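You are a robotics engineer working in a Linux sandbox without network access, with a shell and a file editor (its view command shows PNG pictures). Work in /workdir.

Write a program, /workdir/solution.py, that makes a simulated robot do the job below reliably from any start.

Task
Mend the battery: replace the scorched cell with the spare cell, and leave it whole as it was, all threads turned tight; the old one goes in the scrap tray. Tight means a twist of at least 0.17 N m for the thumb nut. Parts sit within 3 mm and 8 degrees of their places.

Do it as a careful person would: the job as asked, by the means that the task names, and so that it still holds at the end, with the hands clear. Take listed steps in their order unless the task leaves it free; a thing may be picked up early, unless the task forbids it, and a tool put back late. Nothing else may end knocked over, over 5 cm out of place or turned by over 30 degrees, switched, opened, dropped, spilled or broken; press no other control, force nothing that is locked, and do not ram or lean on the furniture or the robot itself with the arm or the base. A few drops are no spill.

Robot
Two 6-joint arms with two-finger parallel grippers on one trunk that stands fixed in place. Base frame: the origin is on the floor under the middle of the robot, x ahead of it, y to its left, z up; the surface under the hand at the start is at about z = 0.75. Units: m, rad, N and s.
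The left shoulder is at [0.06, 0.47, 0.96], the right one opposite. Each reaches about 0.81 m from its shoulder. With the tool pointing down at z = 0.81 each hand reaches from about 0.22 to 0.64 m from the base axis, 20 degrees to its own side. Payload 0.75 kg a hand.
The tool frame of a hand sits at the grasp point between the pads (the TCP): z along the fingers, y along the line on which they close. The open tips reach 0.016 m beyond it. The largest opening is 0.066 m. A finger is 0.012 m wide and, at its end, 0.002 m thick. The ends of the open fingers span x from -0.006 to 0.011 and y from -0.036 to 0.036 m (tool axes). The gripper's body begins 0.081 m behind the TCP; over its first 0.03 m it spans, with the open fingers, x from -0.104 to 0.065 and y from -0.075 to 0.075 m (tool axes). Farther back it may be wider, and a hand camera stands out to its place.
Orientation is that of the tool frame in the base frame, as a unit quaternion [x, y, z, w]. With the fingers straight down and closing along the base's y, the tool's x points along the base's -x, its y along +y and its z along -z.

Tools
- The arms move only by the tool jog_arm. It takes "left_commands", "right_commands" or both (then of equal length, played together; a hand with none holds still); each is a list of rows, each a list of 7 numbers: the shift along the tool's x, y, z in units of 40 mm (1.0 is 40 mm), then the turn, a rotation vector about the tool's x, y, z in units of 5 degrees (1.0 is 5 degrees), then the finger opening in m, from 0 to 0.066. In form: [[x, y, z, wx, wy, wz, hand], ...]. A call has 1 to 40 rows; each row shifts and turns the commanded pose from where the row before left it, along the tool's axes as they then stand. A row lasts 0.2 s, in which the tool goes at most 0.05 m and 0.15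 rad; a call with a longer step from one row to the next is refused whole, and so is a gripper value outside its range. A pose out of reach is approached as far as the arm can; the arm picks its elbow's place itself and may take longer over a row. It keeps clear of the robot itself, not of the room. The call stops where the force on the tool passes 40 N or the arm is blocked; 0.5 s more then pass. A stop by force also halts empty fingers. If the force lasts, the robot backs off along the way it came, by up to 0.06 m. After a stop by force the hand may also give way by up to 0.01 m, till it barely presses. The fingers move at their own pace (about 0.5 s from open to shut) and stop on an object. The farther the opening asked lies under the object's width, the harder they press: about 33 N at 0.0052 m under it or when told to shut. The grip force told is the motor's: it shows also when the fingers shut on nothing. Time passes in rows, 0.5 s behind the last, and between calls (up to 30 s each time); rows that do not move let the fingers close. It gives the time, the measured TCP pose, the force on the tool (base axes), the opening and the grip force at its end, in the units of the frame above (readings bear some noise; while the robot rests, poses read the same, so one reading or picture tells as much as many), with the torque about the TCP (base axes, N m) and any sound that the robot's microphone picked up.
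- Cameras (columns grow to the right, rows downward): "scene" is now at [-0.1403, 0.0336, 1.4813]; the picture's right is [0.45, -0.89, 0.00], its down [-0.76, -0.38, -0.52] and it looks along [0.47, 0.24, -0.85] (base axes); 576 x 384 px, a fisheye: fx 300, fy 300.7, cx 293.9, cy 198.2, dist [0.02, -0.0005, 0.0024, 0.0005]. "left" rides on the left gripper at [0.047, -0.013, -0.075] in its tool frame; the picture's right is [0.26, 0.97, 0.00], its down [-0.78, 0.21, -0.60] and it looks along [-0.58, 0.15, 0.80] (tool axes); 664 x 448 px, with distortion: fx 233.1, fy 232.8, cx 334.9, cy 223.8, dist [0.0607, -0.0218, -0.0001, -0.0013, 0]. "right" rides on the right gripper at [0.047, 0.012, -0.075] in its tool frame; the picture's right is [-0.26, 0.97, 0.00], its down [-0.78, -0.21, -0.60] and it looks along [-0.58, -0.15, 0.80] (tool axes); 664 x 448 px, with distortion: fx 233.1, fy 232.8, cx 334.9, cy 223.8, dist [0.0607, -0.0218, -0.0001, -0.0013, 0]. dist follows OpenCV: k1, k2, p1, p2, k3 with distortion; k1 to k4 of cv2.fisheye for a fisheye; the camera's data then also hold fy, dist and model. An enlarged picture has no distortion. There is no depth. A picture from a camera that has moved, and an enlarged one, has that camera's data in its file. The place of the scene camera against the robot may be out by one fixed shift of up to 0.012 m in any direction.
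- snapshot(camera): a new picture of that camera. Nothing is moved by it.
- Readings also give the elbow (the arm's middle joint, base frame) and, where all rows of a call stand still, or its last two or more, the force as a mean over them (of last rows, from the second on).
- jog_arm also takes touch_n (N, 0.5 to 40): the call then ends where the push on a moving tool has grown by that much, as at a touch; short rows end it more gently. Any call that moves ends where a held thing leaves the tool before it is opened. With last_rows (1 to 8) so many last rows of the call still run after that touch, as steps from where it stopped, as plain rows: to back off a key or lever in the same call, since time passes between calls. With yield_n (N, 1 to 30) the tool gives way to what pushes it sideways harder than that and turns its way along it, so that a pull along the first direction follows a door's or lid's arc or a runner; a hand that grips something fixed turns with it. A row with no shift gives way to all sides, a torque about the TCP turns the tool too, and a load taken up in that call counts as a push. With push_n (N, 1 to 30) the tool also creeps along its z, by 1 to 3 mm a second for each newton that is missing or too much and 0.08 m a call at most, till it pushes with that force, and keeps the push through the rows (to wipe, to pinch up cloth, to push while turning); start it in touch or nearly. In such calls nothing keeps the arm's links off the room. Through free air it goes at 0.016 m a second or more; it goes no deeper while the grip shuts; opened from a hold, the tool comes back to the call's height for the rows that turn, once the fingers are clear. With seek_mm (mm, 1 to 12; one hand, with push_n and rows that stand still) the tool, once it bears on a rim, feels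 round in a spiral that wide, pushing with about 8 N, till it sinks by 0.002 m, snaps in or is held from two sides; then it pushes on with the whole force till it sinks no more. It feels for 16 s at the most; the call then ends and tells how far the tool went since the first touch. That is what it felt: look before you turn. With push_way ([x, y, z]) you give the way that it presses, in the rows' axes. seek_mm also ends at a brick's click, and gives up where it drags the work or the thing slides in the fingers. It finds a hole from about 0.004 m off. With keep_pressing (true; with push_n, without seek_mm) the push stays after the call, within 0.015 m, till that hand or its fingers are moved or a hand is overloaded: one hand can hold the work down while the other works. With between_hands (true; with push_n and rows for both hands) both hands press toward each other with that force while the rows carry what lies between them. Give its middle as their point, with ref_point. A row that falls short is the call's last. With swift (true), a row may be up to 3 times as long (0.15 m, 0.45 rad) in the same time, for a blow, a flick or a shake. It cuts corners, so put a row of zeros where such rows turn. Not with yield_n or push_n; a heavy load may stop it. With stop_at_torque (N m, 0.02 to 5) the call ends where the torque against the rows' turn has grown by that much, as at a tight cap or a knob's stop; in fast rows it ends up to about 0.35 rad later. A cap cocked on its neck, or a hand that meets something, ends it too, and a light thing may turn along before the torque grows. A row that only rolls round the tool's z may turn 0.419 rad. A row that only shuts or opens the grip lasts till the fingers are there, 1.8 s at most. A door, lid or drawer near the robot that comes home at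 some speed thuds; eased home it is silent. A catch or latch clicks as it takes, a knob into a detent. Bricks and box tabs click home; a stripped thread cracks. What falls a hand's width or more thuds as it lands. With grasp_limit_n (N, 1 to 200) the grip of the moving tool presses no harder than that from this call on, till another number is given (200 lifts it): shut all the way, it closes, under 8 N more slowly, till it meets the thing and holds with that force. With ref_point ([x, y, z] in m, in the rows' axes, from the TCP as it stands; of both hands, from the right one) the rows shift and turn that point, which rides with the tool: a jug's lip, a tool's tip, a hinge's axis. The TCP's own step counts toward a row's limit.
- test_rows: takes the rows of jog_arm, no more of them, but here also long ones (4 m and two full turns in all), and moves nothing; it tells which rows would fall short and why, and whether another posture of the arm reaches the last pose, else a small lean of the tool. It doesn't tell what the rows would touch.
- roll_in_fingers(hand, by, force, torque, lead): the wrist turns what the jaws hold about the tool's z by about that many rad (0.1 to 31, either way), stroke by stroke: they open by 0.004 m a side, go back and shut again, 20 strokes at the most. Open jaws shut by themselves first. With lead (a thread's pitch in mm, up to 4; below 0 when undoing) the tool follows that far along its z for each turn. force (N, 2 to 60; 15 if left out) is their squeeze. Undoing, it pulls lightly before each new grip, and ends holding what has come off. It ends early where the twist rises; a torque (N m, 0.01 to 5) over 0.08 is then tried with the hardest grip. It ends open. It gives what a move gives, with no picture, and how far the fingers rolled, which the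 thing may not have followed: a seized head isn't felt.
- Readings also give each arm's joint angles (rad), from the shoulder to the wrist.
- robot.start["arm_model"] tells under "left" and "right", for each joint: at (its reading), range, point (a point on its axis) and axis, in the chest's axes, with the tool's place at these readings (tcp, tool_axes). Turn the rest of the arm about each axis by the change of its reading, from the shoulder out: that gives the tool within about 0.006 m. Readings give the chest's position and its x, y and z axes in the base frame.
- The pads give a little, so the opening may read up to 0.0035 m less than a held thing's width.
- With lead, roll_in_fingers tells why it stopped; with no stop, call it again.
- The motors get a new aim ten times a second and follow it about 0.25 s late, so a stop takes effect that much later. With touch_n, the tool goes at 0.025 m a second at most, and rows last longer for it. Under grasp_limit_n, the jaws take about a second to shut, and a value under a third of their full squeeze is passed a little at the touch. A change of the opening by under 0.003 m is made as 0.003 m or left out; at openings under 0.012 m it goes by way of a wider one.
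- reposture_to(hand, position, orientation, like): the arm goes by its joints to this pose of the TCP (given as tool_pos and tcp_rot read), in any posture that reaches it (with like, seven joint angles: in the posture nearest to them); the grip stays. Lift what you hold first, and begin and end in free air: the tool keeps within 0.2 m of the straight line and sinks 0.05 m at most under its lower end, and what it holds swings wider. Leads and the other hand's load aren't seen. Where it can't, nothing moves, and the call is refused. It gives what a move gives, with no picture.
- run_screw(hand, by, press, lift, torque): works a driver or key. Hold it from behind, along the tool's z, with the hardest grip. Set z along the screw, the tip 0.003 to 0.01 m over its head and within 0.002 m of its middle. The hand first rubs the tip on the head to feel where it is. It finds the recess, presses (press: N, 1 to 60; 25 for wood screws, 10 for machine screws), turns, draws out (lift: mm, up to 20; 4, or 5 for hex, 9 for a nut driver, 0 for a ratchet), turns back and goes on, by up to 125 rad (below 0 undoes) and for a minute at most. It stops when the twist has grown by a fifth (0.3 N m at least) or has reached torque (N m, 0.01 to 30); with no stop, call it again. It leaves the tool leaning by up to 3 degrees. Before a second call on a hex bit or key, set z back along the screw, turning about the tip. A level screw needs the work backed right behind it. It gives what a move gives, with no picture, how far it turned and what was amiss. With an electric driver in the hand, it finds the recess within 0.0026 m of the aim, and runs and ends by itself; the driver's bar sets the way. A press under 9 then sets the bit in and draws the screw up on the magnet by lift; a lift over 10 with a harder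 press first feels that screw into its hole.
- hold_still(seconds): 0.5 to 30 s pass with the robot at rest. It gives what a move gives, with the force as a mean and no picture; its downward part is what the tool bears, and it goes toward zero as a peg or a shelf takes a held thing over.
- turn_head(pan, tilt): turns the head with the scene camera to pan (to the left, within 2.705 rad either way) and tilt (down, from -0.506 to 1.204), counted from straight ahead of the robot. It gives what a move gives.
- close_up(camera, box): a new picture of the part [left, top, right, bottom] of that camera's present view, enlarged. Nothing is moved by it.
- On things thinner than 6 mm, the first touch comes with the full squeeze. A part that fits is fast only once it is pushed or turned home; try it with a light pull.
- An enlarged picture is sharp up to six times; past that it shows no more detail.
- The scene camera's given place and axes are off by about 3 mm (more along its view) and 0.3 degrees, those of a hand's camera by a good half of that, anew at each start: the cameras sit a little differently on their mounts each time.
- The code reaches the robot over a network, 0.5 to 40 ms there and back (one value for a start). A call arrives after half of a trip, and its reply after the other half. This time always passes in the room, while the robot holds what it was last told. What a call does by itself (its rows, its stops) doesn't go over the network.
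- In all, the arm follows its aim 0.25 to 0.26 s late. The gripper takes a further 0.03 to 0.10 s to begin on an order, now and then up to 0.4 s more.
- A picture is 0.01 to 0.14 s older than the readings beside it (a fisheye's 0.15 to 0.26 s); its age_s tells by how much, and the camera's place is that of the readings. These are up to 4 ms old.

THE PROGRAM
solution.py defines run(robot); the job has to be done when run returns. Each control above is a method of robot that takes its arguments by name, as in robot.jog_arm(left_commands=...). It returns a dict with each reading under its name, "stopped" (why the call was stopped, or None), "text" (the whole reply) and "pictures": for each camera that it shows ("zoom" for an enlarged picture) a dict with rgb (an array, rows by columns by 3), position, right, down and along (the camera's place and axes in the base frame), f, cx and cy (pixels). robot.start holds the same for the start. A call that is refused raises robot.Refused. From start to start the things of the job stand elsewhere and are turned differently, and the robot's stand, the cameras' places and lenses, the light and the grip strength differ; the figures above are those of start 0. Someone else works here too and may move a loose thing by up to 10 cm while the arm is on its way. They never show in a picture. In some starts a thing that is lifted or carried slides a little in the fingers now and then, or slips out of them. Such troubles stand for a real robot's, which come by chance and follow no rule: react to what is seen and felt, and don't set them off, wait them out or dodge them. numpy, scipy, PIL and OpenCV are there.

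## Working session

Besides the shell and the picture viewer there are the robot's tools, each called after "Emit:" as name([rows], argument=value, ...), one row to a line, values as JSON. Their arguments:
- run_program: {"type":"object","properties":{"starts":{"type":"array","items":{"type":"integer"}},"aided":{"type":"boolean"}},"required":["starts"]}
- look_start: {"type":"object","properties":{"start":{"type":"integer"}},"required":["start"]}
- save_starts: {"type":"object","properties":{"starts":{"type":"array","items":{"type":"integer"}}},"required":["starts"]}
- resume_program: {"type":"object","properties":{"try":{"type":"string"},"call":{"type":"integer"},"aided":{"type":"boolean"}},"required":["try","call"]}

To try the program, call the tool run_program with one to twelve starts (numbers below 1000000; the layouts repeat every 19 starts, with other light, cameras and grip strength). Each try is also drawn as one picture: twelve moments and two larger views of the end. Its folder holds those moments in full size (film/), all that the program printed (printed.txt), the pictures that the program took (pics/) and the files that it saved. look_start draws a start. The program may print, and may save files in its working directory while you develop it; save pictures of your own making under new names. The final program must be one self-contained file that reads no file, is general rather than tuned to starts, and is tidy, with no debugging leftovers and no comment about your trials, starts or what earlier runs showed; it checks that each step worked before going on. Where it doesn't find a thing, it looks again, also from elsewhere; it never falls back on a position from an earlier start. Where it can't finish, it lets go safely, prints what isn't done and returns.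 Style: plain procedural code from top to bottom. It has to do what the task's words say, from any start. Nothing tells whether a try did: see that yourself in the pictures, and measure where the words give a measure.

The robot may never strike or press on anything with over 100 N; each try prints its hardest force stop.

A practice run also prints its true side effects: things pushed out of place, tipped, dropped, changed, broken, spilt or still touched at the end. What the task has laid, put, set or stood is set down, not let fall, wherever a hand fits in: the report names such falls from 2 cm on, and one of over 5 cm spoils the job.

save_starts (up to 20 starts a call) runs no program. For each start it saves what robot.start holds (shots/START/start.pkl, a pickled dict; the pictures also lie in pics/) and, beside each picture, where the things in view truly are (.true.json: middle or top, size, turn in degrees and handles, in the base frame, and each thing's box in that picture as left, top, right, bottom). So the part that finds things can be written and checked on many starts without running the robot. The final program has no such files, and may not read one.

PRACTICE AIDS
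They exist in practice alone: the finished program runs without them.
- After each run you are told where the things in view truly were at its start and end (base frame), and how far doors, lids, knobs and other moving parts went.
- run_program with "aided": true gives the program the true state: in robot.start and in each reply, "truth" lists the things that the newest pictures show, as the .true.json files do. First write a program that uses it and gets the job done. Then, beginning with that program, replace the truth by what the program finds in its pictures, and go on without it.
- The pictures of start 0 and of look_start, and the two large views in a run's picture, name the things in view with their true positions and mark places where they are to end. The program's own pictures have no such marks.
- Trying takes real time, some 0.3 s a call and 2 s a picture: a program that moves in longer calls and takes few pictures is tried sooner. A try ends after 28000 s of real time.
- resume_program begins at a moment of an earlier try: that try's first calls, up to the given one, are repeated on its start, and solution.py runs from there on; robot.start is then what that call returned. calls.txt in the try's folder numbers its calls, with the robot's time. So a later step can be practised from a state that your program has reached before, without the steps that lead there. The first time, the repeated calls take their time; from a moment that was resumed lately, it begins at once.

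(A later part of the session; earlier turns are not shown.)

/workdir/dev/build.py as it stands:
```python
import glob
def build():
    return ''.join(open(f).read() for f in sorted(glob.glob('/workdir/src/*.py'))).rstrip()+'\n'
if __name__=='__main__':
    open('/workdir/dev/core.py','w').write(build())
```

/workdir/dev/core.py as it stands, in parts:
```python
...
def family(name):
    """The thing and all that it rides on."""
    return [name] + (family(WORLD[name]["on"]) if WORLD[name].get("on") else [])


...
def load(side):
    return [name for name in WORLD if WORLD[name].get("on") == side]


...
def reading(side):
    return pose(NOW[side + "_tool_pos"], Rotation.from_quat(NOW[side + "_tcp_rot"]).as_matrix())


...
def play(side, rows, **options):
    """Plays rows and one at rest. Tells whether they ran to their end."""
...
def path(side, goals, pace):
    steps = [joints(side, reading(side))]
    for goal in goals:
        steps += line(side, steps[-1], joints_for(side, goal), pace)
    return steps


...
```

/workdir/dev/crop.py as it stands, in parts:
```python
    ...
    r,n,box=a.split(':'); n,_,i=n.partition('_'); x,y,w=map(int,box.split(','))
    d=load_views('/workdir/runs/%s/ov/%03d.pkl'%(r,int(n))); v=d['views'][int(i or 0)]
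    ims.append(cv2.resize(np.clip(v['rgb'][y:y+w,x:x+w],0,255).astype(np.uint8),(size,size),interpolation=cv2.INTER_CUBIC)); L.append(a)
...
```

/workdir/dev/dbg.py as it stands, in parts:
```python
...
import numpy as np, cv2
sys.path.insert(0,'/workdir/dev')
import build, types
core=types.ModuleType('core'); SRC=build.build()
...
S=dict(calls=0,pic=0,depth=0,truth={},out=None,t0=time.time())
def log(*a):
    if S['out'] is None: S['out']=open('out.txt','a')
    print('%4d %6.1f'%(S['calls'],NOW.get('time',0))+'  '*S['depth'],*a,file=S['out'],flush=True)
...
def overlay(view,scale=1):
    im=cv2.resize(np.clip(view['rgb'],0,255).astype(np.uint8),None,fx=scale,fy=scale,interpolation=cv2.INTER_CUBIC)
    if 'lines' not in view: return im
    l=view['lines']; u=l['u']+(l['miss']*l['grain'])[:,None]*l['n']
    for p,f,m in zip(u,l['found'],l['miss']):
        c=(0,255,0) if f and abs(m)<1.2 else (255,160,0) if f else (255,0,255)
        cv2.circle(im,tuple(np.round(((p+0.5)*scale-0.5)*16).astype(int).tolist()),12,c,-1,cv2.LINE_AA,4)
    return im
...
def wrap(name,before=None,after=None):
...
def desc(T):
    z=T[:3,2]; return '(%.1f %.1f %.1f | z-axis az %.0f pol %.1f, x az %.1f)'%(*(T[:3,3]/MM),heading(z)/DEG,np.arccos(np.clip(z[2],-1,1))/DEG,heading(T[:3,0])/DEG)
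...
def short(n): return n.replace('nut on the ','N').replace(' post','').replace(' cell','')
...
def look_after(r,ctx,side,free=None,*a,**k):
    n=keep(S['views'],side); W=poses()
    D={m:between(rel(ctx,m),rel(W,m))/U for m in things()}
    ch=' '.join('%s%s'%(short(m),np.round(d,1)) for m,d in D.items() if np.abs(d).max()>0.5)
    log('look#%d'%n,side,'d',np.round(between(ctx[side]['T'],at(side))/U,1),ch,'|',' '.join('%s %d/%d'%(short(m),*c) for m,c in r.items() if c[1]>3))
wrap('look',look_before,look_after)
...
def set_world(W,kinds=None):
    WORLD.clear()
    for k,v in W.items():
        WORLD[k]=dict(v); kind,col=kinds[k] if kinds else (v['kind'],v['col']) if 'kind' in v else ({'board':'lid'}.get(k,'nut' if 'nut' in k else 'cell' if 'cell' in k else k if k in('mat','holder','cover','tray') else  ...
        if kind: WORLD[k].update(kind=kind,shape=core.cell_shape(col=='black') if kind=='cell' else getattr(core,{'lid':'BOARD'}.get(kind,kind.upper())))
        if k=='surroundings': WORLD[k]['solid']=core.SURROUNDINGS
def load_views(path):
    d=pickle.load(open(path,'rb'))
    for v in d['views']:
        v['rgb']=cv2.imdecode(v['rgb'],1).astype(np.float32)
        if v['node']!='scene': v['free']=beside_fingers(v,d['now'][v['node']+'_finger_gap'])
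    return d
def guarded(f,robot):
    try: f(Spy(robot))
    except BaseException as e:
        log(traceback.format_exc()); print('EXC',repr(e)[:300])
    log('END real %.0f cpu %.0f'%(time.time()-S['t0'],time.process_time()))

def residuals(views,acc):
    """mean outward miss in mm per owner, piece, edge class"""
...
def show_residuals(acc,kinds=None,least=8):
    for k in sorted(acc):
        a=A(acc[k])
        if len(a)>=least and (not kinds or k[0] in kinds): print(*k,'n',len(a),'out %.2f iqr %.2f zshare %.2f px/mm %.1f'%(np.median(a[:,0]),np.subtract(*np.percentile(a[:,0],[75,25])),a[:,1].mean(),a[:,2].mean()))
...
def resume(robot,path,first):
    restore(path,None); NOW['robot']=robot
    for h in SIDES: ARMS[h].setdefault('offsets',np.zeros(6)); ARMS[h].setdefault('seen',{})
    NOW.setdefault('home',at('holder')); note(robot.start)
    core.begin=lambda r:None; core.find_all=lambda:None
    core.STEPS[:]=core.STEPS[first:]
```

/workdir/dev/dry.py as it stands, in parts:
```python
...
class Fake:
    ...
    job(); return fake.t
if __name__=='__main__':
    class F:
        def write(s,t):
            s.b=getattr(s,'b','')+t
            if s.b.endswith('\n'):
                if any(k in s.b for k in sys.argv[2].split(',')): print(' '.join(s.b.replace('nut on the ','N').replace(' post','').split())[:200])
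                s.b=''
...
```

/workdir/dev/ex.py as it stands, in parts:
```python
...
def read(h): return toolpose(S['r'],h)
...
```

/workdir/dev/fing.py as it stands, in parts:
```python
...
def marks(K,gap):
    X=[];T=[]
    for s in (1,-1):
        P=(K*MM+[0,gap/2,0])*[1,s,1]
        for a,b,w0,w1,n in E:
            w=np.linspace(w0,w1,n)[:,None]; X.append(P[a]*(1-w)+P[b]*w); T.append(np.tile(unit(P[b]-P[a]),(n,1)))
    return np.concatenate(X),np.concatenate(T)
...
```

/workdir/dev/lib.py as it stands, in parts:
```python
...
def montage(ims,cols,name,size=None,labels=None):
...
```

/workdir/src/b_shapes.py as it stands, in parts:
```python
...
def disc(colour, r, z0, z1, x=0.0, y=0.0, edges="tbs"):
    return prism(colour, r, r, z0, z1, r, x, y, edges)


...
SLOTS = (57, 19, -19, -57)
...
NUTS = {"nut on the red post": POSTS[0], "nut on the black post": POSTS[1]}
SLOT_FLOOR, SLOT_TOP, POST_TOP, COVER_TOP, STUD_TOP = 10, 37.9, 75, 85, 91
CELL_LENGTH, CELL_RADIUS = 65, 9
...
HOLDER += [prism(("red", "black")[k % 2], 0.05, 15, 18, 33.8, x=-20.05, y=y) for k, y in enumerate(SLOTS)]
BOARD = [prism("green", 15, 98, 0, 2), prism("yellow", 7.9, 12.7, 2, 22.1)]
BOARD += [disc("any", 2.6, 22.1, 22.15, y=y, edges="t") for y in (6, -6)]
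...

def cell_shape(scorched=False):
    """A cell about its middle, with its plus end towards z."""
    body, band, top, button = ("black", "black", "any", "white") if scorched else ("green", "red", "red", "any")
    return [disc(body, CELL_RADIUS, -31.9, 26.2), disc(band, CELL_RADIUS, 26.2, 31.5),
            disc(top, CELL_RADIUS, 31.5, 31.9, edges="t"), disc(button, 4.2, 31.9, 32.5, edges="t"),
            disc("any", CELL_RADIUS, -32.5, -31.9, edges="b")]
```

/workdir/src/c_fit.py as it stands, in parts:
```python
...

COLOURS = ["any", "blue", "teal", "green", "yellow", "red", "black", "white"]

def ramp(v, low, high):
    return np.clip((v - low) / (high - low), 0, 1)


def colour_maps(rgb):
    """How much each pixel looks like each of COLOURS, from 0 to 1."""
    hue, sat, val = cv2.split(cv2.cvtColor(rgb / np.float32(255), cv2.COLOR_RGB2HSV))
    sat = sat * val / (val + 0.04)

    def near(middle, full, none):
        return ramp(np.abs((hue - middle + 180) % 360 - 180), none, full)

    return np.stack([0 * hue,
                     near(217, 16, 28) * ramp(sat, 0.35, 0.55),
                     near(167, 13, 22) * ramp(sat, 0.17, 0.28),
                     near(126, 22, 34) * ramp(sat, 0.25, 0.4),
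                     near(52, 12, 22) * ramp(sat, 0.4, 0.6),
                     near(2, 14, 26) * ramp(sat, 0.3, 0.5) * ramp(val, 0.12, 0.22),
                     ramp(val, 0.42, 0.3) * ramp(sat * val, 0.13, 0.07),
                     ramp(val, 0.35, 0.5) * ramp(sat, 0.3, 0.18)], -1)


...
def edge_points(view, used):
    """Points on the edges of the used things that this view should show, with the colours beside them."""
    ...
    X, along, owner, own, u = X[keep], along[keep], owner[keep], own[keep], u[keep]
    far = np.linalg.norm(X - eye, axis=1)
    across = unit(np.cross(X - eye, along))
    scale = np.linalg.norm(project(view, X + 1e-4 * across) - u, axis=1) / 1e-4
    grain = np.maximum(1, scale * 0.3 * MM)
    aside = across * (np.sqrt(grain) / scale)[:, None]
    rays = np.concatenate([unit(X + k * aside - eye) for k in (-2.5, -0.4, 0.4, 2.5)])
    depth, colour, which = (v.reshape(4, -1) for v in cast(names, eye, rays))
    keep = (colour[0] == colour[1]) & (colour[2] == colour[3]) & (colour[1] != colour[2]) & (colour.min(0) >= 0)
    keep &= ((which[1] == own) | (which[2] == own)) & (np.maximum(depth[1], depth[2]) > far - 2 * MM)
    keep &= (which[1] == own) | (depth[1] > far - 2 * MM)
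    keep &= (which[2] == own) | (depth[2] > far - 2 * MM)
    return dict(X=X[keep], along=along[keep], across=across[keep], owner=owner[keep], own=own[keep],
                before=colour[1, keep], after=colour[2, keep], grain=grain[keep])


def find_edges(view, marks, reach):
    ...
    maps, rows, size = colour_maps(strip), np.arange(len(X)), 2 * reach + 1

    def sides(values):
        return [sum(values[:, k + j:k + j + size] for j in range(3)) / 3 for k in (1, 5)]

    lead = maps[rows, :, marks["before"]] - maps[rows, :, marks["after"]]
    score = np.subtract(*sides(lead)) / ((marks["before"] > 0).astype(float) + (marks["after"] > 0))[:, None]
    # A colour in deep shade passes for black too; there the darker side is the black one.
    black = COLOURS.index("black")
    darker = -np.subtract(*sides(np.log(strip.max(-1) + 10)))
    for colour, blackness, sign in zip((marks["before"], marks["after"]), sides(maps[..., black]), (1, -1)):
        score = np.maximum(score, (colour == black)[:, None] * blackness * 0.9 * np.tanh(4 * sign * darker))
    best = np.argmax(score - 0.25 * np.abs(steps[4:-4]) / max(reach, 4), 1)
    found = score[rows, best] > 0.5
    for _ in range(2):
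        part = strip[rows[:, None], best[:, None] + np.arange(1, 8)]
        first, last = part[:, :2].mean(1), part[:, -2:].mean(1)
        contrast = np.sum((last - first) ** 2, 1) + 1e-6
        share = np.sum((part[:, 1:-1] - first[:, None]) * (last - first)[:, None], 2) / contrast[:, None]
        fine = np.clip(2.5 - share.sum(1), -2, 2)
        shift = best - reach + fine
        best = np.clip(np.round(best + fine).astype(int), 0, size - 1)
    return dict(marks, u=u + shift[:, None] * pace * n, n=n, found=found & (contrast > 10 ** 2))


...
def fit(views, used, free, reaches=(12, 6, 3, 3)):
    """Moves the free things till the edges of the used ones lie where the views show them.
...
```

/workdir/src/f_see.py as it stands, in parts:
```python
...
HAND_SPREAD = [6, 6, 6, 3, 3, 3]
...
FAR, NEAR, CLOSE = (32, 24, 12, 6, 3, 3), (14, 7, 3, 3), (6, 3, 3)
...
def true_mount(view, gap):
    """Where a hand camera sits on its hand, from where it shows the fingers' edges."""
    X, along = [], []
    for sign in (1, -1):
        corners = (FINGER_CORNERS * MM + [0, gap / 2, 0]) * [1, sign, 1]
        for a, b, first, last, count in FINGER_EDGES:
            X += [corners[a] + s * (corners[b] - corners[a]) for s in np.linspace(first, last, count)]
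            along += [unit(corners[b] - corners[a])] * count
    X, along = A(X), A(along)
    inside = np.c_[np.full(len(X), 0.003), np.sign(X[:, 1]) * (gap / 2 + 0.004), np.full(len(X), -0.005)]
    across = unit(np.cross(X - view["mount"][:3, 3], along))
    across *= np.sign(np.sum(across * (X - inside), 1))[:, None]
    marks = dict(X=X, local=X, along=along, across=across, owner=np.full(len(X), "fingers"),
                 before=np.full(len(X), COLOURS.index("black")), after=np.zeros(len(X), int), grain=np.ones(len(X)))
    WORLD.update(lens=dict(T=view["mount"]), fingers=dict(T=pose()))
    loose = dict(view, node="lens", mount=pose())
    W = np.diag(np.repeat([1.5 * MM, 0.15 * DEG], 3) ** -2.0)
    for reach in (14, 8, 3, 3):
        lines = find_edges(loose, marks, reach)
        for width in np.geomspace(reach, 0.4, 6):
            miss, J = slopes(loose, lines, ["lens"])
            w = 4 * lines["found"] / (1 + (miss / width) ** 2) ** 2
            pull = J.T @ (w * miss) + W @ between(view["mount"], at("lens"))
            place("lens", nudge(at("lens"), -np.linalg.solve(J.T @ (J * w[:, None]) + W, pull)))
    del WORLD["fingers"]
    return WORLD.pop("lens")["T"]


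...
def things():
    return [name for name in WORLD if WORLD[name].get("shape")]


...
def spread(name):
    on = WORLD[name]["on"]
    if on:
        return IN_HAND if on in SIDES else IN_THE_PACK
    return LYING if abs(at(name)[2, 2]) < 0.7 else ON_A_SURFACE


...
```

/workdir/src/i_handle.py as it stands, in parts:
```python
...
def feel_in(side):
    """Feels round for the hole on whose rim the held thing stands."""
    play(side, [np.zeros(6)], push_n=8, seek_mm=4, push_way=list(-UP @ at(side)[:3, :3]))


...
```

View /workdir/pics/m.png

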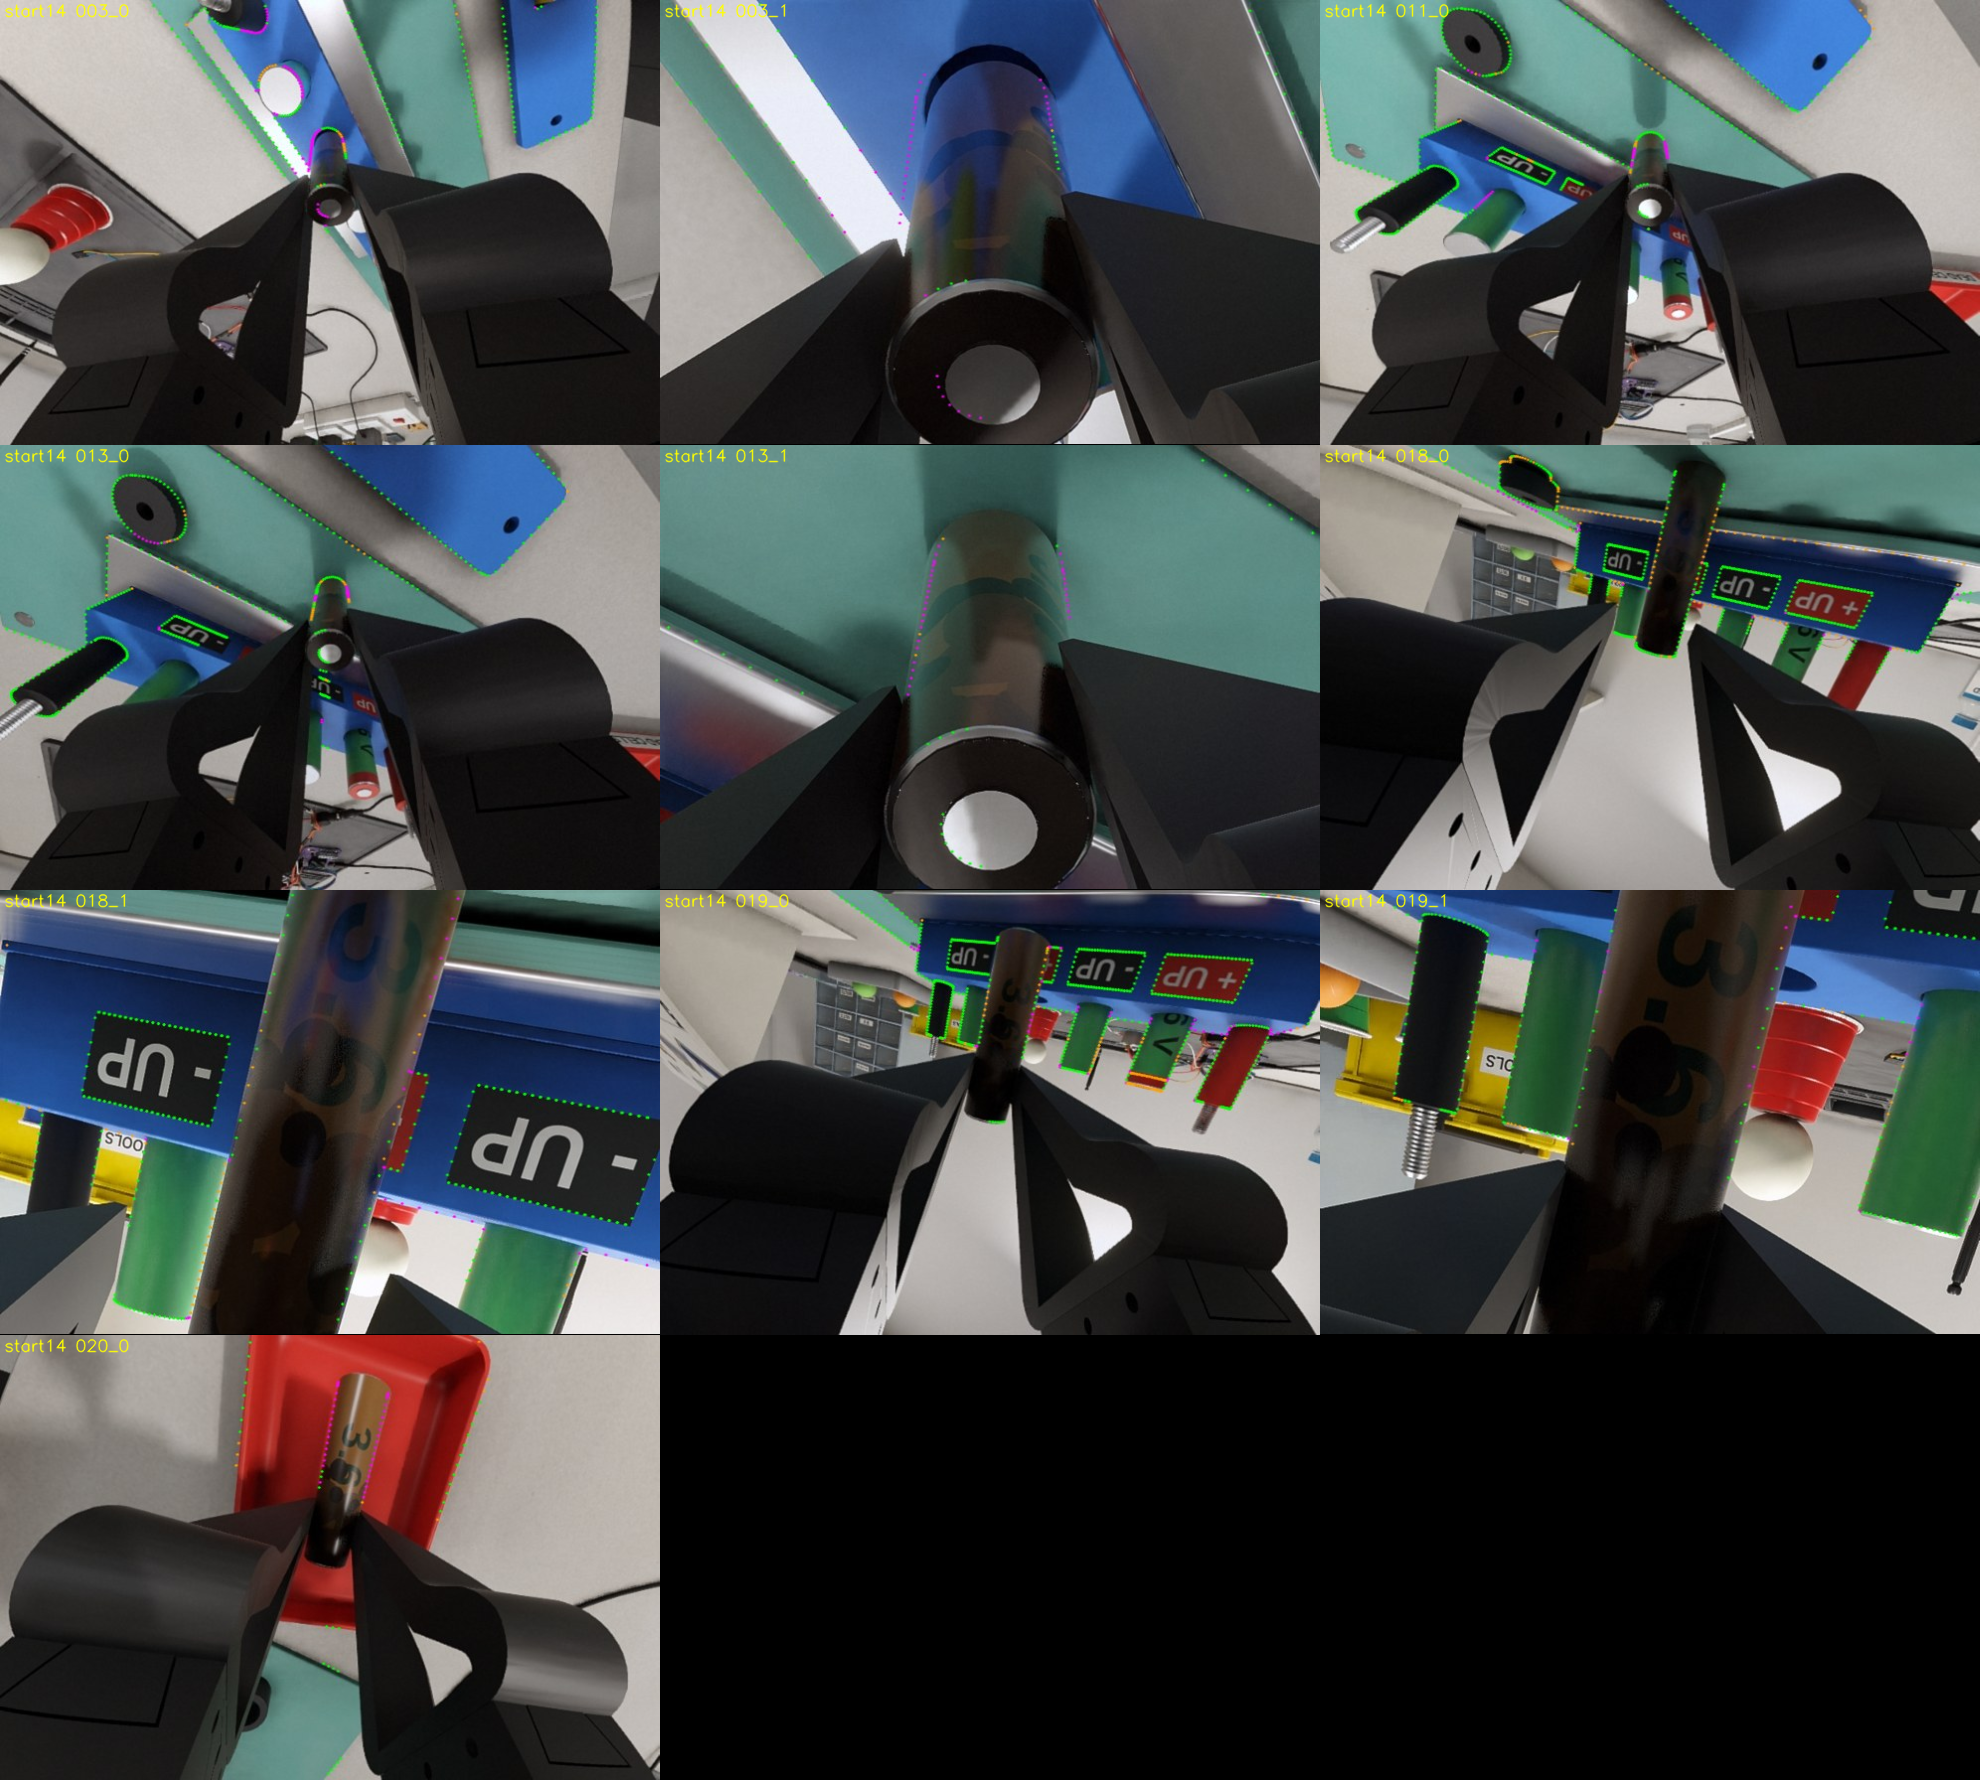

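```bash
cd /workdir && python - <<'EOF'
p='src/b_shapes.py'; s=open(p).read()
a=s.index('def cell_shape')
s=s[:a]+'''def cell_shape(scorched=False):
    """A cell about its middle, with its plus end towards z."""
    body, band, button = ("brown", "brown", "white") if scorched else ("green", "red", "any")
    return [disc(body, CELL_RADIUS, -32.4, 26.2), disc(band, CELL_RADIUS, 26.2, 31.9),
            disc(button, 4.2, 31.9, 32.5, edges="t"), disc("any", CELL_RADIUS - 0.1, -32.5, -32.4, edges="")]


'''
s=s.replace('''BOARD = [''','''HOLDER += [disc("hole", 10.5, SLOT_TOP, SLOT_TOP + 0.05, y=y, edges="") for y in SLOTS]
BOARD = [''',1)
open(p,'w').write(s)
p='src/c_fit.py'; s=open(p).read()
s=s.replace('"red", "black", "white"]','"red", "black", "brown", "white"]')
s=s.replace('''    return np.stack([0 * hue,''','''    black = ramp(val, 0.42, 0.3) * ramp(sat * val, 0.13, 0.07)
    return np.stack([0 * hue,''')
s=s.replace('''                     ramp(val, 0.42, 0.3) * ramp(sat * val, 0.13, 0.07),
''','''                     black,
                     np.maximum(black, near(29, 9, 16) * ramp(sat, 0.14, 0.24) * ramp(val, 0.7, 0.6)),
''')
s=s.replace('''    black = COLOURS.index("black")
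''','''    black, brown = COLOURS.index("black"), COLOURS.index("brown")
''')
s=s.replace('''        score = np.maximum(score, (colour == black)[:, None] * blackness * 0.9 * np.tanh(4 * sign * darker))
''','''        score = np.maximum(score, np.isin(colour, (black, brown))[:, None] * blackness * 0.9 * np.tanh(4 * sign * darker))
    # The rim of a glossy thing mirrors what lies beyond it; there the sharpest step is the edge.
    level = np.log(strip + 10)
    step = np.linalg.norm(1.5 * (level[:, 5:-3] - level[:, 3:-5]) - 0.5 * (level[:, 7:-1] - level[:, 1:-7]), axis=-1)
    score = np.where(marks["glossy"][:, None], 0.5 * np.maximum(score, 0) + 0.8 * step / (step + 0.06), score)
''')
s=s.replace('''    return dict(X=X[keep], along=along[keep]''','''    glossy = A([WORLD[name]["kind"] == "cell" for name in owner], bool)
    return dict(glossy=glossy[keep], X=X[keep], along=along[keep]''')
s=s.replace('found=found & (contrast > 10 ** 2))','found=found & (contrast > np.where(marks["glossy"], 5, 10) ** 2))')
open(p,'w').write(s)
p='src/f_see.py'; s=open(p).read()
s=s.replace('grain=np.ones(len(X)))','grain=np.ones(len(X)),\n                 glossy=np.zeros(len(X), bool))')
open(p,'w').write(s)
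p='dev/dbg.py'; s=open(p).read()
s=s.replace("core.cell_shape(col=='black')","core.cell_shape(col in('black','brown'))")
open(p,'w').write(s)
EOF
cat > dev/refit.py <<'EOF'
# refit.py run n ... : redo the fit of saved looks (from the pose before the look), print tallies, write overlay montage
import sys; sys.path.insert(0,'/workdir/dev')
from dbg import *
import dbg, lib
dbg.S['out']=sys.stdout
def refit(d,reaches=NEAR,start='before',kick=None):
    set_world(d[start]); side=d['tag']
    if kick: kick()
    V=d['views']
    roots=[family(n)[-1] for n in edge_points(V[0],things())['owner']]
    fr={side:HAND_SPREAD,**{n:spread(n) for n in things() if n!='mat' and roots.count(n)>40}}
    for m in load(side): fr[m]=spread(m)
    t=core.fit(V[:1],things(),fr,reaches)
    if len(V)>1: t=core.fit(V,things(),fr,(6,3,3))
    return t
def get(run,n): return load_views('/workdir/runs/%s/ov/%03d.pkl'%(run,n))
if __name__=='__main__':
    run=sys.argv[1]; ims=[]; L=[]
    for a in sys.argv[2:]:
        r=run
        if ':' in a: r,a=a.split(':')
        d=get(r,int(a)); t=refit(d); side=d['tag']
        print(r,a,' '.join('%s %d/%d'%(short(m),*c) for m,c in t.items() if c[1]>3),*[desc(inv(at(side))@at(m)) for m in load(side)])
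        for v in d['views']: ims.append(overlay(v)); L.append(r[4:]+' '+a)
    lib.montage(ims,3,'/workdir/pics/m.png',size=(660,445),labels=L)
EOF
python dev/refit.py 020_start14 0 3 13 18 19 20
```

```text
020_start14 0 mat 137/148 holder 188/231 first 76/83 second 31/36 fourth 7/11 cover 32/32 tray 25/25 spare 43/48 scorched 47/66
020_start14 3 mat 65/65 holder 101/140 fourth 6/12 cover 50/50 scorched 63/69 (1.2 -0.5 26.7 | z-axis az 29 pol 176.5, x az -105.1)
020_start14 13 mat 40/46 holder 228/240 cover 43/46 Nblack 47/60 scorched 96/129 (1.3 -0.2 29.7 | z-axis az -165 pol 179.1, x az -105.1)
020_start14 18 mat 24/36 holder 656/749 first 11/11 second 16/24 fourth 23/73 Nblack 46/72 scorched 96/140
020_start14 19 mat 17/20 holder 658/709 first 31/106 second 75/120 fourth 48/83 scorched 81/97 (16.6 0.1 17.3 | z-axis az 180 pol 110.8, x az 178.4)
020_start14 20 mat 9/9 tray 23/30 scorched 71/72 (16.5 0.1 16.9 | z-axis az 179 pol 109.4, x az 178.2)
```

View /workdir/pics/m.png

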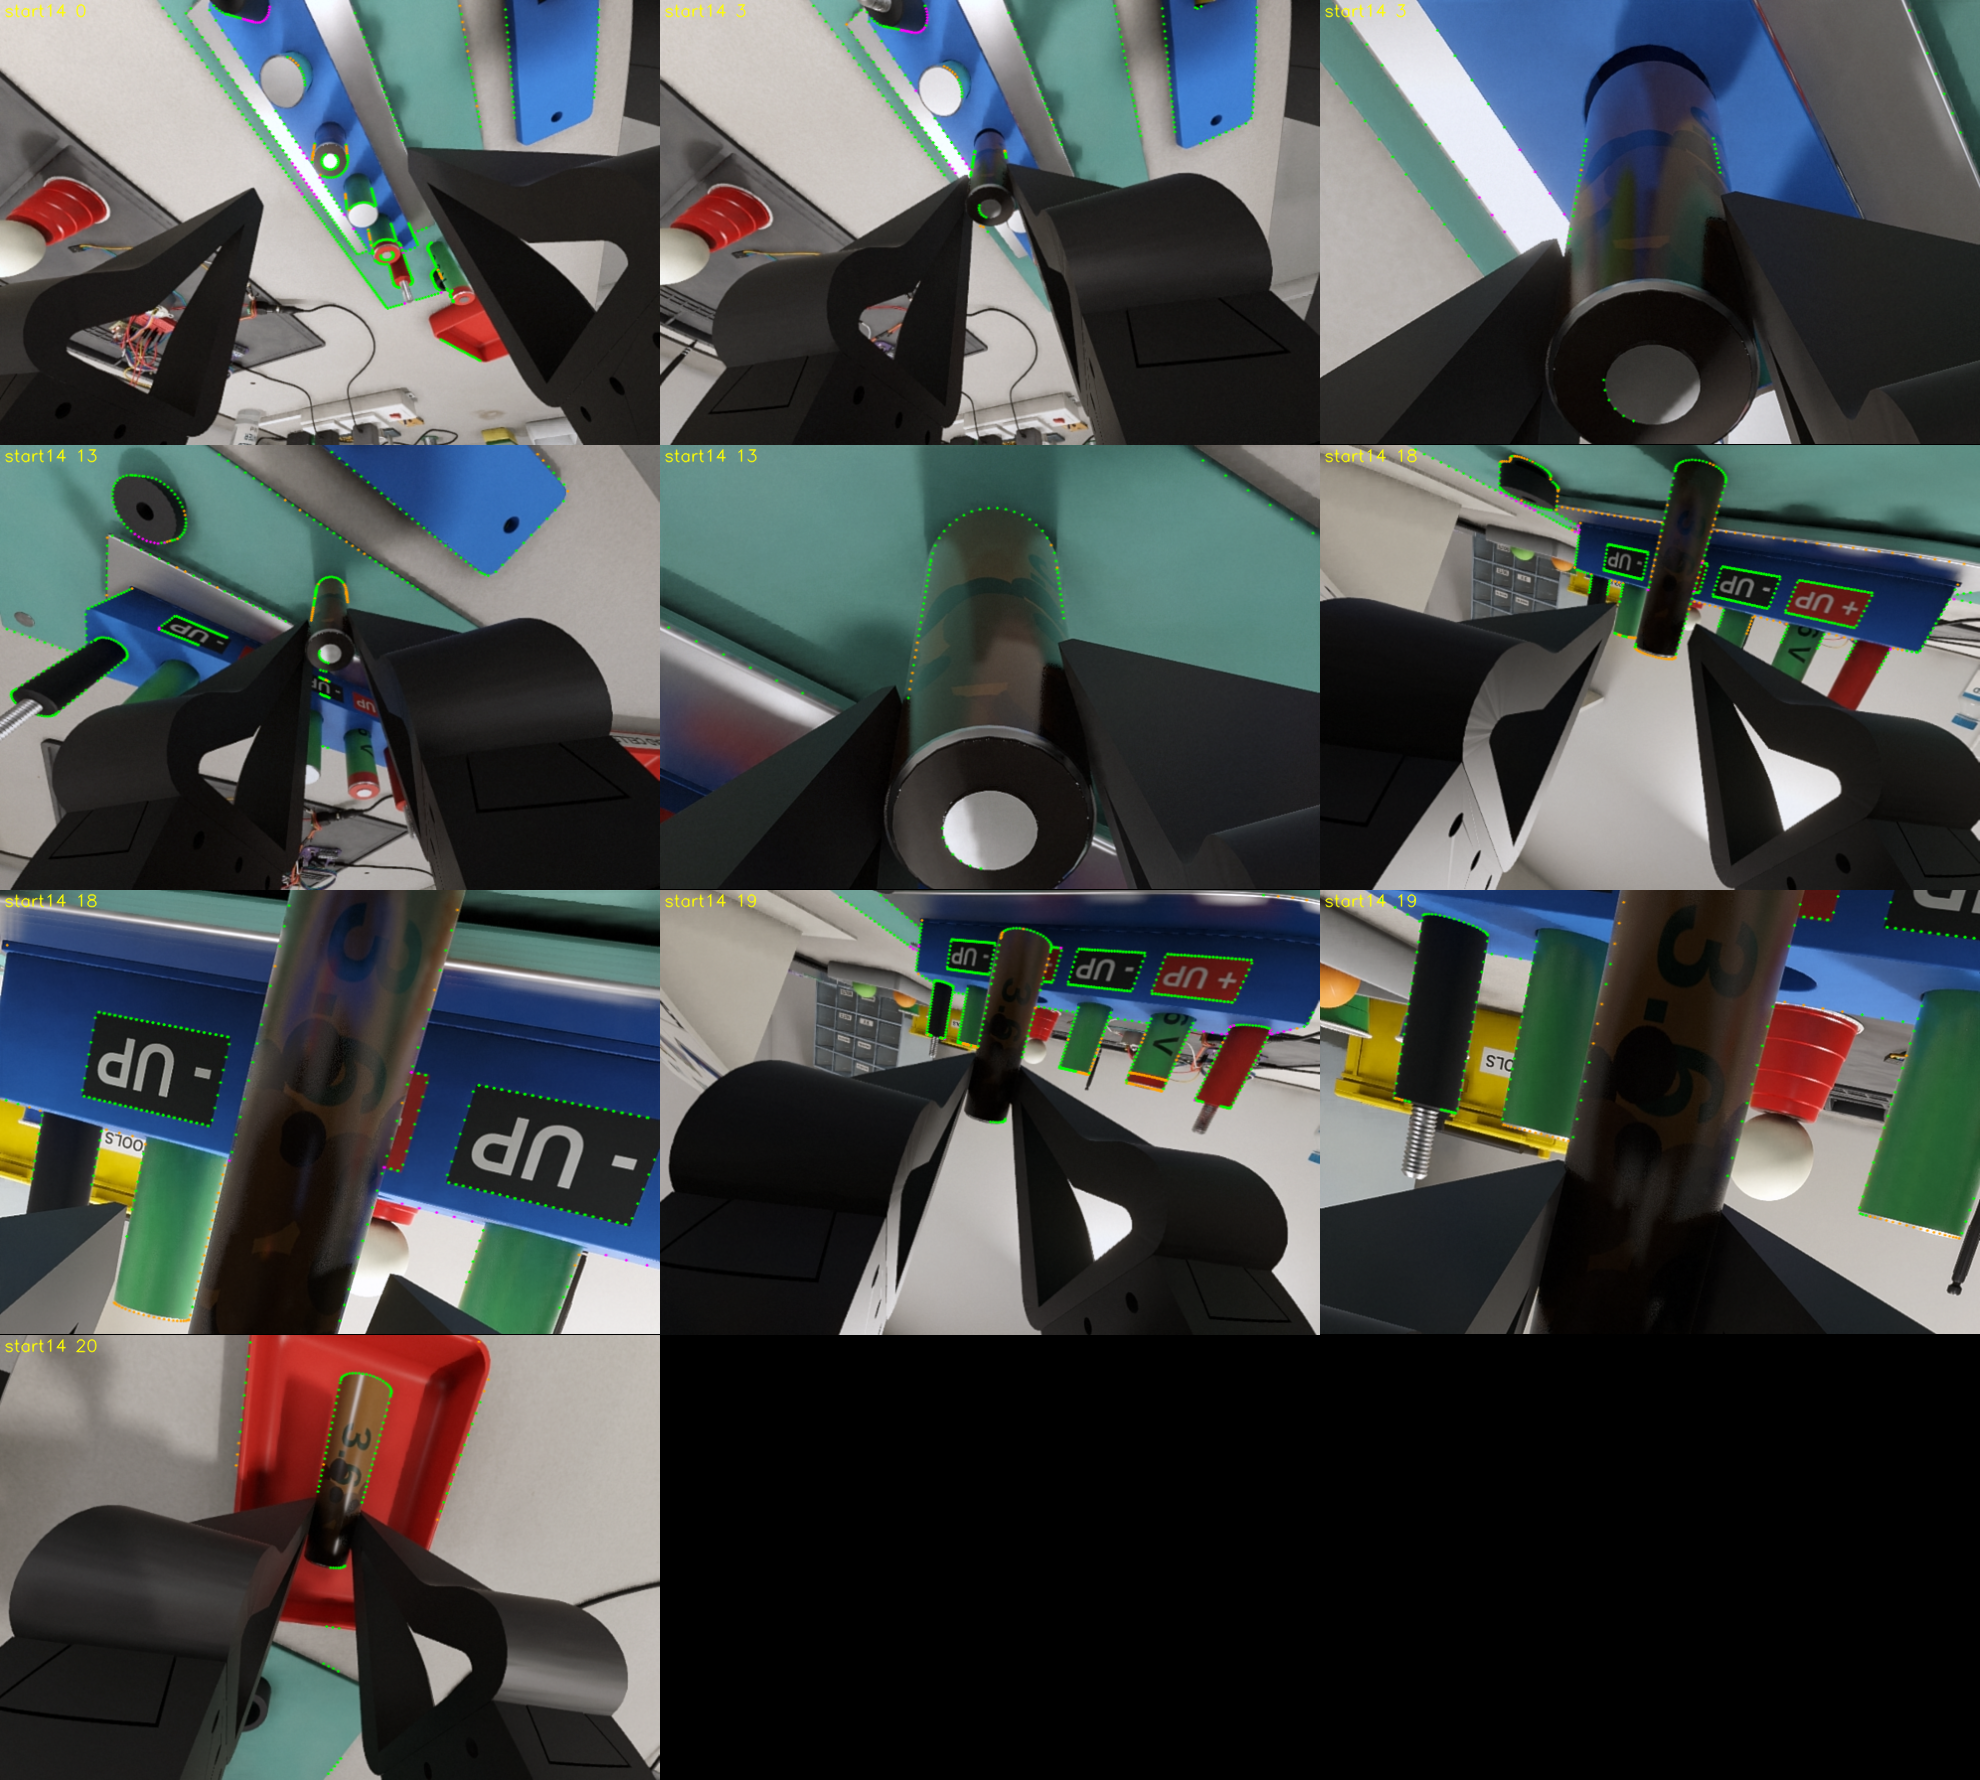

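```bash
cd /workdir && python - <<'EOF'
p='src/b_shapes.py'; s=open(p).read()
s=s.replace('''disc("hole", 10.5, SLOT_TOP, SLOT_TOP + 0.05, y=y, edges="")''','''disc("black", 9.8, SLOT_TOP, SLOT_TOP + 0.05, y=y, edges="t")''')
open(p,'w').write(s)
p='src/c_fit.py'; s=open(p).read()
s=s.replace('''    keep = (colour[0] == colour[1]) & (colour[2] == colour[3]) & (colour[1] != colour[2]) & (colour.min(0) >= 0)
''','''    glossy = A([WORLD[name]["kind"] == "cell" for name in owner], bool)
    keep = (colour[0] == colour[1]) & (colour[2] == colour[3]) & (colour[1] != colour[2]) & (colour.min(0) >= 0)
''')
s=s.replace('''    glossy = A([WORLD[name]["kind"] == "cell" for name in owner], bool)
    return dict(glossy''','''    return dict(glossy''')
open(p,'w').write(s)
EOF
cat > dev/res.py <<'EOF'
import sys; sys.path.insert(0,'/workdir/dev')
from refit import *
acc={}; accz={}
for a in sys.argv[2:]:
    r,ns=a.split(':')
    for n in ns.split(','):
        d=get(r,int(n)); t=refit(d,start='world'); residuals(d['views'][:1],acc); residuals(d['views'][1:],accz)
print('wide'); show_residuals(acc,sys.argv[1].split(','),12); print('zoom'); show_residuals(accz,sys.argv[1].split(','),12)
EOF
python dev/res.py cell,holder 020_start14:0,1,2,3,11,13,14,15,16,17,18,19,20 | grep -v "holder [0-9] \|holder 10"
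```

```text
wide
cell 0 b any/green n 48 out -0.46 iqr 0.30 zshare 0.13 px/mm 3.1
cell 0 b brown/blue n 26 out 0.01 iqr 0.23 zshare -0.67 px/mm 3.7
cell 0 b brown/red n 24 out -0.03 iqr 0.13 zshare -0.71 px/mm 3.9
cell 0 b brown/teal n 121 out 0.06 iqr 0.26 zshare -0.25 px/mm 2.2
cell 0 b green/any n 275 out -0.69 iqr 0.74 zshare -0.91 px/mm 1.6
cell 0 b green/teal n 12 out -0.28 iqr 0.33 zshare -0.39 px/mm 1.0
cell 0 s brown/any n 48 out -0.17 iqr 0.58 zshare -0.00 px/mm 2.7
cell 0 s brown/blue n 131 out -0.25 iqr 0.64 zshare 0.00 px/mm 2.3
cell 0 s brown/green n 16 out -0.31 iqr 0.27 zshare 0.00 px/mm 2.7
cell 0 s brown/red n 58 out 0.09 iqr 0.12 zshare 0.00 px/mm 2.8
cell 0 s brown/teal n 155 out -0.64 iqr 1.05 zshare 0.00 px/mm 2.0
cell 0 s green/any n 283 out -0.04 iqr 0.39 zshare 0.00 px/mm 1.8
cell 0 s green/blue n 173 out -0.27 iqr 0.51 zshare 0.00 px/mm 1.8
cell 0 s green/teal n 13 out -0.22 iqr 0.25 zshare 0.00 px/mm 1.0
cell 0 t green/red n 103 out -0.93 iqr 0.30 zshare 0.85 px/mm 1.8
cell 1 b brown/blue n 17 out -0.74 iqr 0.59 zshare -0.01 px/mm 2.2
cell 1 b red/green n 103 out 0.93 iqr 0.30 zshare -0.85 px/mm 1.8
cell 1 s red/any n 18 out 0.02 iqr 0.12 zshare -0.00 px/mm 1.9
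cell 1 t brown/any n 90 out -0.28 iqr 0.82 zshare 0.66 px/mm 2.4
cell 1 t brown/blue n 60 out -0.13 iqr 0.14 zshare 0.29 px/mm 2.2
cell 1 t brown/teal n 14 out -0.03 iqr 0.66 zshare 0.15 px/mm 2.0
cell 1 t red/any n 120 out -0.88 iqr 0.70 zshare 0.86 px/mm 1.8
cell 1 t red/teal n 32 out -0.20 iqr 0.13 zshare 0.54 px/mm 1.6
cell 2 t any/red n 46 out -0.02 iqr 0.27 zshare 0.35 px/mm 1.6
cell 2 t white/any n 21 out -0.23 iqr 0.49 zshare 0.99 px/mm 2.7
cell 2 t white/brown n 112 out 0.01 iqr 0.16 zshare 0.17 px/mm 2.3
zoom
cell 0 b brown/black n 19 out 0.22 iqr 0.96 zshare -0.21 px/mm 7.8
cell 0 b brown/teal n 68 out 0.01 iqr 0.11 zshare -0.15 px/mm 7.8
cell 0 b green/any n 57 out -0.46 iqr 0.13 zshare -0.97 px/mm 5.2
cell 0 s brown/any n 25 out 0.09 iqr 0.31 zshare 0.00 px/mm 8.9
cell 0 s brown/blue n 61 out 0.01 iqr 0.35 zshare 0.00 px/mm 9.1
cell 0 s brown/teal n 116 out 0.02 iqr 0.38 zshare 0.00 px/mm 8.6
cell 0 s green/any n 75 out -0.02 iqr 0.40 zshare -0.00 px/mm 5.2
cell 1 t brown/any n 27 out -0.04 iqr 0.18 zshare 0.34 px/mm 11.0
cell 2 t white/brown n 52 out 0.01 iqr 0.19 zshare 0.31 px/mm 11.3
holder 13 t black/blue n 24 out -0.12 iqr 0.21 zshare -0.19 px/mm 8.1
```

```bash
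cd /workdir && sed -i 's/SLOT_FLOOR, SLOT_TOP, POST_TOP, COVER_TOP, STUD_TOP = 10,/SLOT_FLOOR, SLOT_TOP, POST_TOP, COVER_TOP, STUD_TOP = 9.7,/; s/-32.4, 26.2), disc(band, CELL_RADIUS, 26.2, 31.9)/-32.3, 25.7), disc(band, CELL_RADIUS, 25.7, 31.6)/; s/disc(button, 4.2, 31.9, 32.5/disc(button, 4.2, 31.6, 32.4/; s/CELL_RADIUS - 0.1, -32.5, -32.4/CELL_RADIUS - 0.1, -32.4, -32.3/; s/disc("black", 9.8, SLOT_TOP/disc("black", 9.7, SLOT_TOP/' src/b_shapes.py && tail -9 src/b_shapes.py && python - <<'EOF'
p='/workdir/src/i_handle.py'; s=open(p).read()
s=s.replace('''    play(side, [np.zeros(6)], push_n=8, seek_mm=4, push_way=list(-UP @ at(side)[:3, :3]))
''','''    play(side, [np.zeros(6)], push_n=8, seek_mm=4, push_way=[*map(float, -UP @ at(side)[:3, :3])])
    ARMS[side]["aim"] = reading(side)
''')
open(p,'w').write(s)
EOF
cat > solution.py <<'EOF'
import sys; sys.path.insert(0,'/workdir/dev')
from dbg import *
def job(robot):
    resume(robot,'/workdir/runs/016_start14/cp_open.pkl',4)
    core.STEPS[:]=core.STEPS[:3]
    core.shown=lambda count,least=12: count[0]>=max(least,0.3*count[1])
    S['max_recover']=2
    core.run(robot)
def run(robot): guarded(job,robot)
EOF
cat >> dev/dbg.py <<'EOF'
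def _count_recover():
    S['recovers']=S.get('recovers',0)+1
    if S['recovers']>S.get('max_recover',99): raise SystemExit('too many recoveries')
wrap('recover',_count_recover)
EOF
python dev/refit.py 020_start14 3 13
```

```text
def cell_shape(scorched=False):
    """A cell about its middle, with its plus end towards z."""
    body, band, button = ("brown", "brown", "white") if scorched else ("green", "red", "any")
    return [disc(body, CELL_RADIUS, -32.3, 25.7), disc(band, CELL_RADIUS, 25.7, 31.6),
            disc(button, 4.2, 31.6, 32.4, edges="t"), disc("any", CELL_RADIUS - 0.1, -32.4, -32.3, edges="")]


020_start14 3 mat 64/66 holder 127/180 fourth 6/13 cover 50/50 scorched 91/108 (1.5 -0.3 29.3 | z-axis az 168 pol 179.2, x az -105.2)
020_start14 13 mat 40/46 holder 228/240 cover 43/46 Nblack 47/60 scorched 95/127 (1.3 -0.2 29.7 | z-axis az -165 pol 178.9, x az -105.0)
```

Emit:
resume_program(try="016_start14", call=204)

```text
start 14: the program ran to its end; ended at 431 s after 152 calls; force stops 0; side effects: none; picture: runs/021_start14/film.png
truly, at the start (base frame, m): lithium cell middle [0.4, -0.141, 0.798], turned -90.0 degrees; spare cell middle [0.366, -0.012, 0.788], turned 66.0 degrees; contact board middle [0.4, -0.16, 0.842], turned -90.0 degrees; pack cover middle [0.4, -0.16, 0.837], turned -90.0 degrees; thumb nut middle [0.4, -0.072, 0.848], turned -90.0 degrees; thumb nut middle [0.4, -0.248, 0.848], turned -90.0 degrees; scorched cell middle [0.4, -0.179, 0.798], turned -90.0 degrees; scrap top [0.352, 0.167, 0.754], turned -69.0 degrees; scrap tray middle [0.352, 0.167, 0.764], turned -69.0 degrees; battery pack holder middle [0.4, -0.16, 0.801], turned -90.0 degrees; repair board middle [0.38, -0.13, 0.76],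 turned -90.0 degrees; motor power cord middle [0.563, 0.192, 0.758]; barrel power plug middle [0.57, -0.003, 0.761], turned -124.0 degrees; barrel power jack middle [0.596, -0.021, 0.76], turned -124.0 degrees; table tennis ball middle [0.637, -0.23, 0.816], turned -90.0 degrees; red spare wire middle [0.63, -0.016, 0.759]
truly, at the end (base frame, m): lithium cell middle [0.403, -0.1, 0.798], turned -89.0 degrees; lithium cell middle [0.404, -0.138, 0.798], turned -89.0 degrees; spare cell middle [0.404, -0.176, 0.798], turned 88.0 degrees; lithium cell middle [0.405, -0.214, 0.798], turned -89.0 degrees; contact board middle [0.259, -0.189, 0.761], turned -91.0 degrees; pack cover middle [0.259, -0.189, 0.756], turned -91.0 degrees; thumb nut middle [0.339, -0.036, 0.762], turned -146.0 degrees; thumb nut middle [0.341, -0.251, 0.762], turned 175.0 degrees; scorched cell middle [0.358, 0.167, 0.763], turned -160.0 degrees; scrap top [0.352, 0.167, 0.754], turned -69.0 degrees; scrap tray middle [0.352, 0.167, 0.764], turned -69.0 degrees; battery pack holder middle [0.404, -0.157, 0.801], turned -89.0 degrees; battery pack leaflet middle [0.365, -0.625, 0.883], turned -88.0 degrees; repair board middle [0.381, -0.128, 0.76], turned -90.0 degrees
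truly, parts that move: bench power switch turns from -10 (shut) to 10 (open) degrees: 10 at the start, 10 to 10 on the way, 10 at the end
checkpoint find_scorched 208
checkpoint scrap_the_old_cell 265
checkpoint put_in_the_spare 355
checkpoint take_hands_clear 356
```

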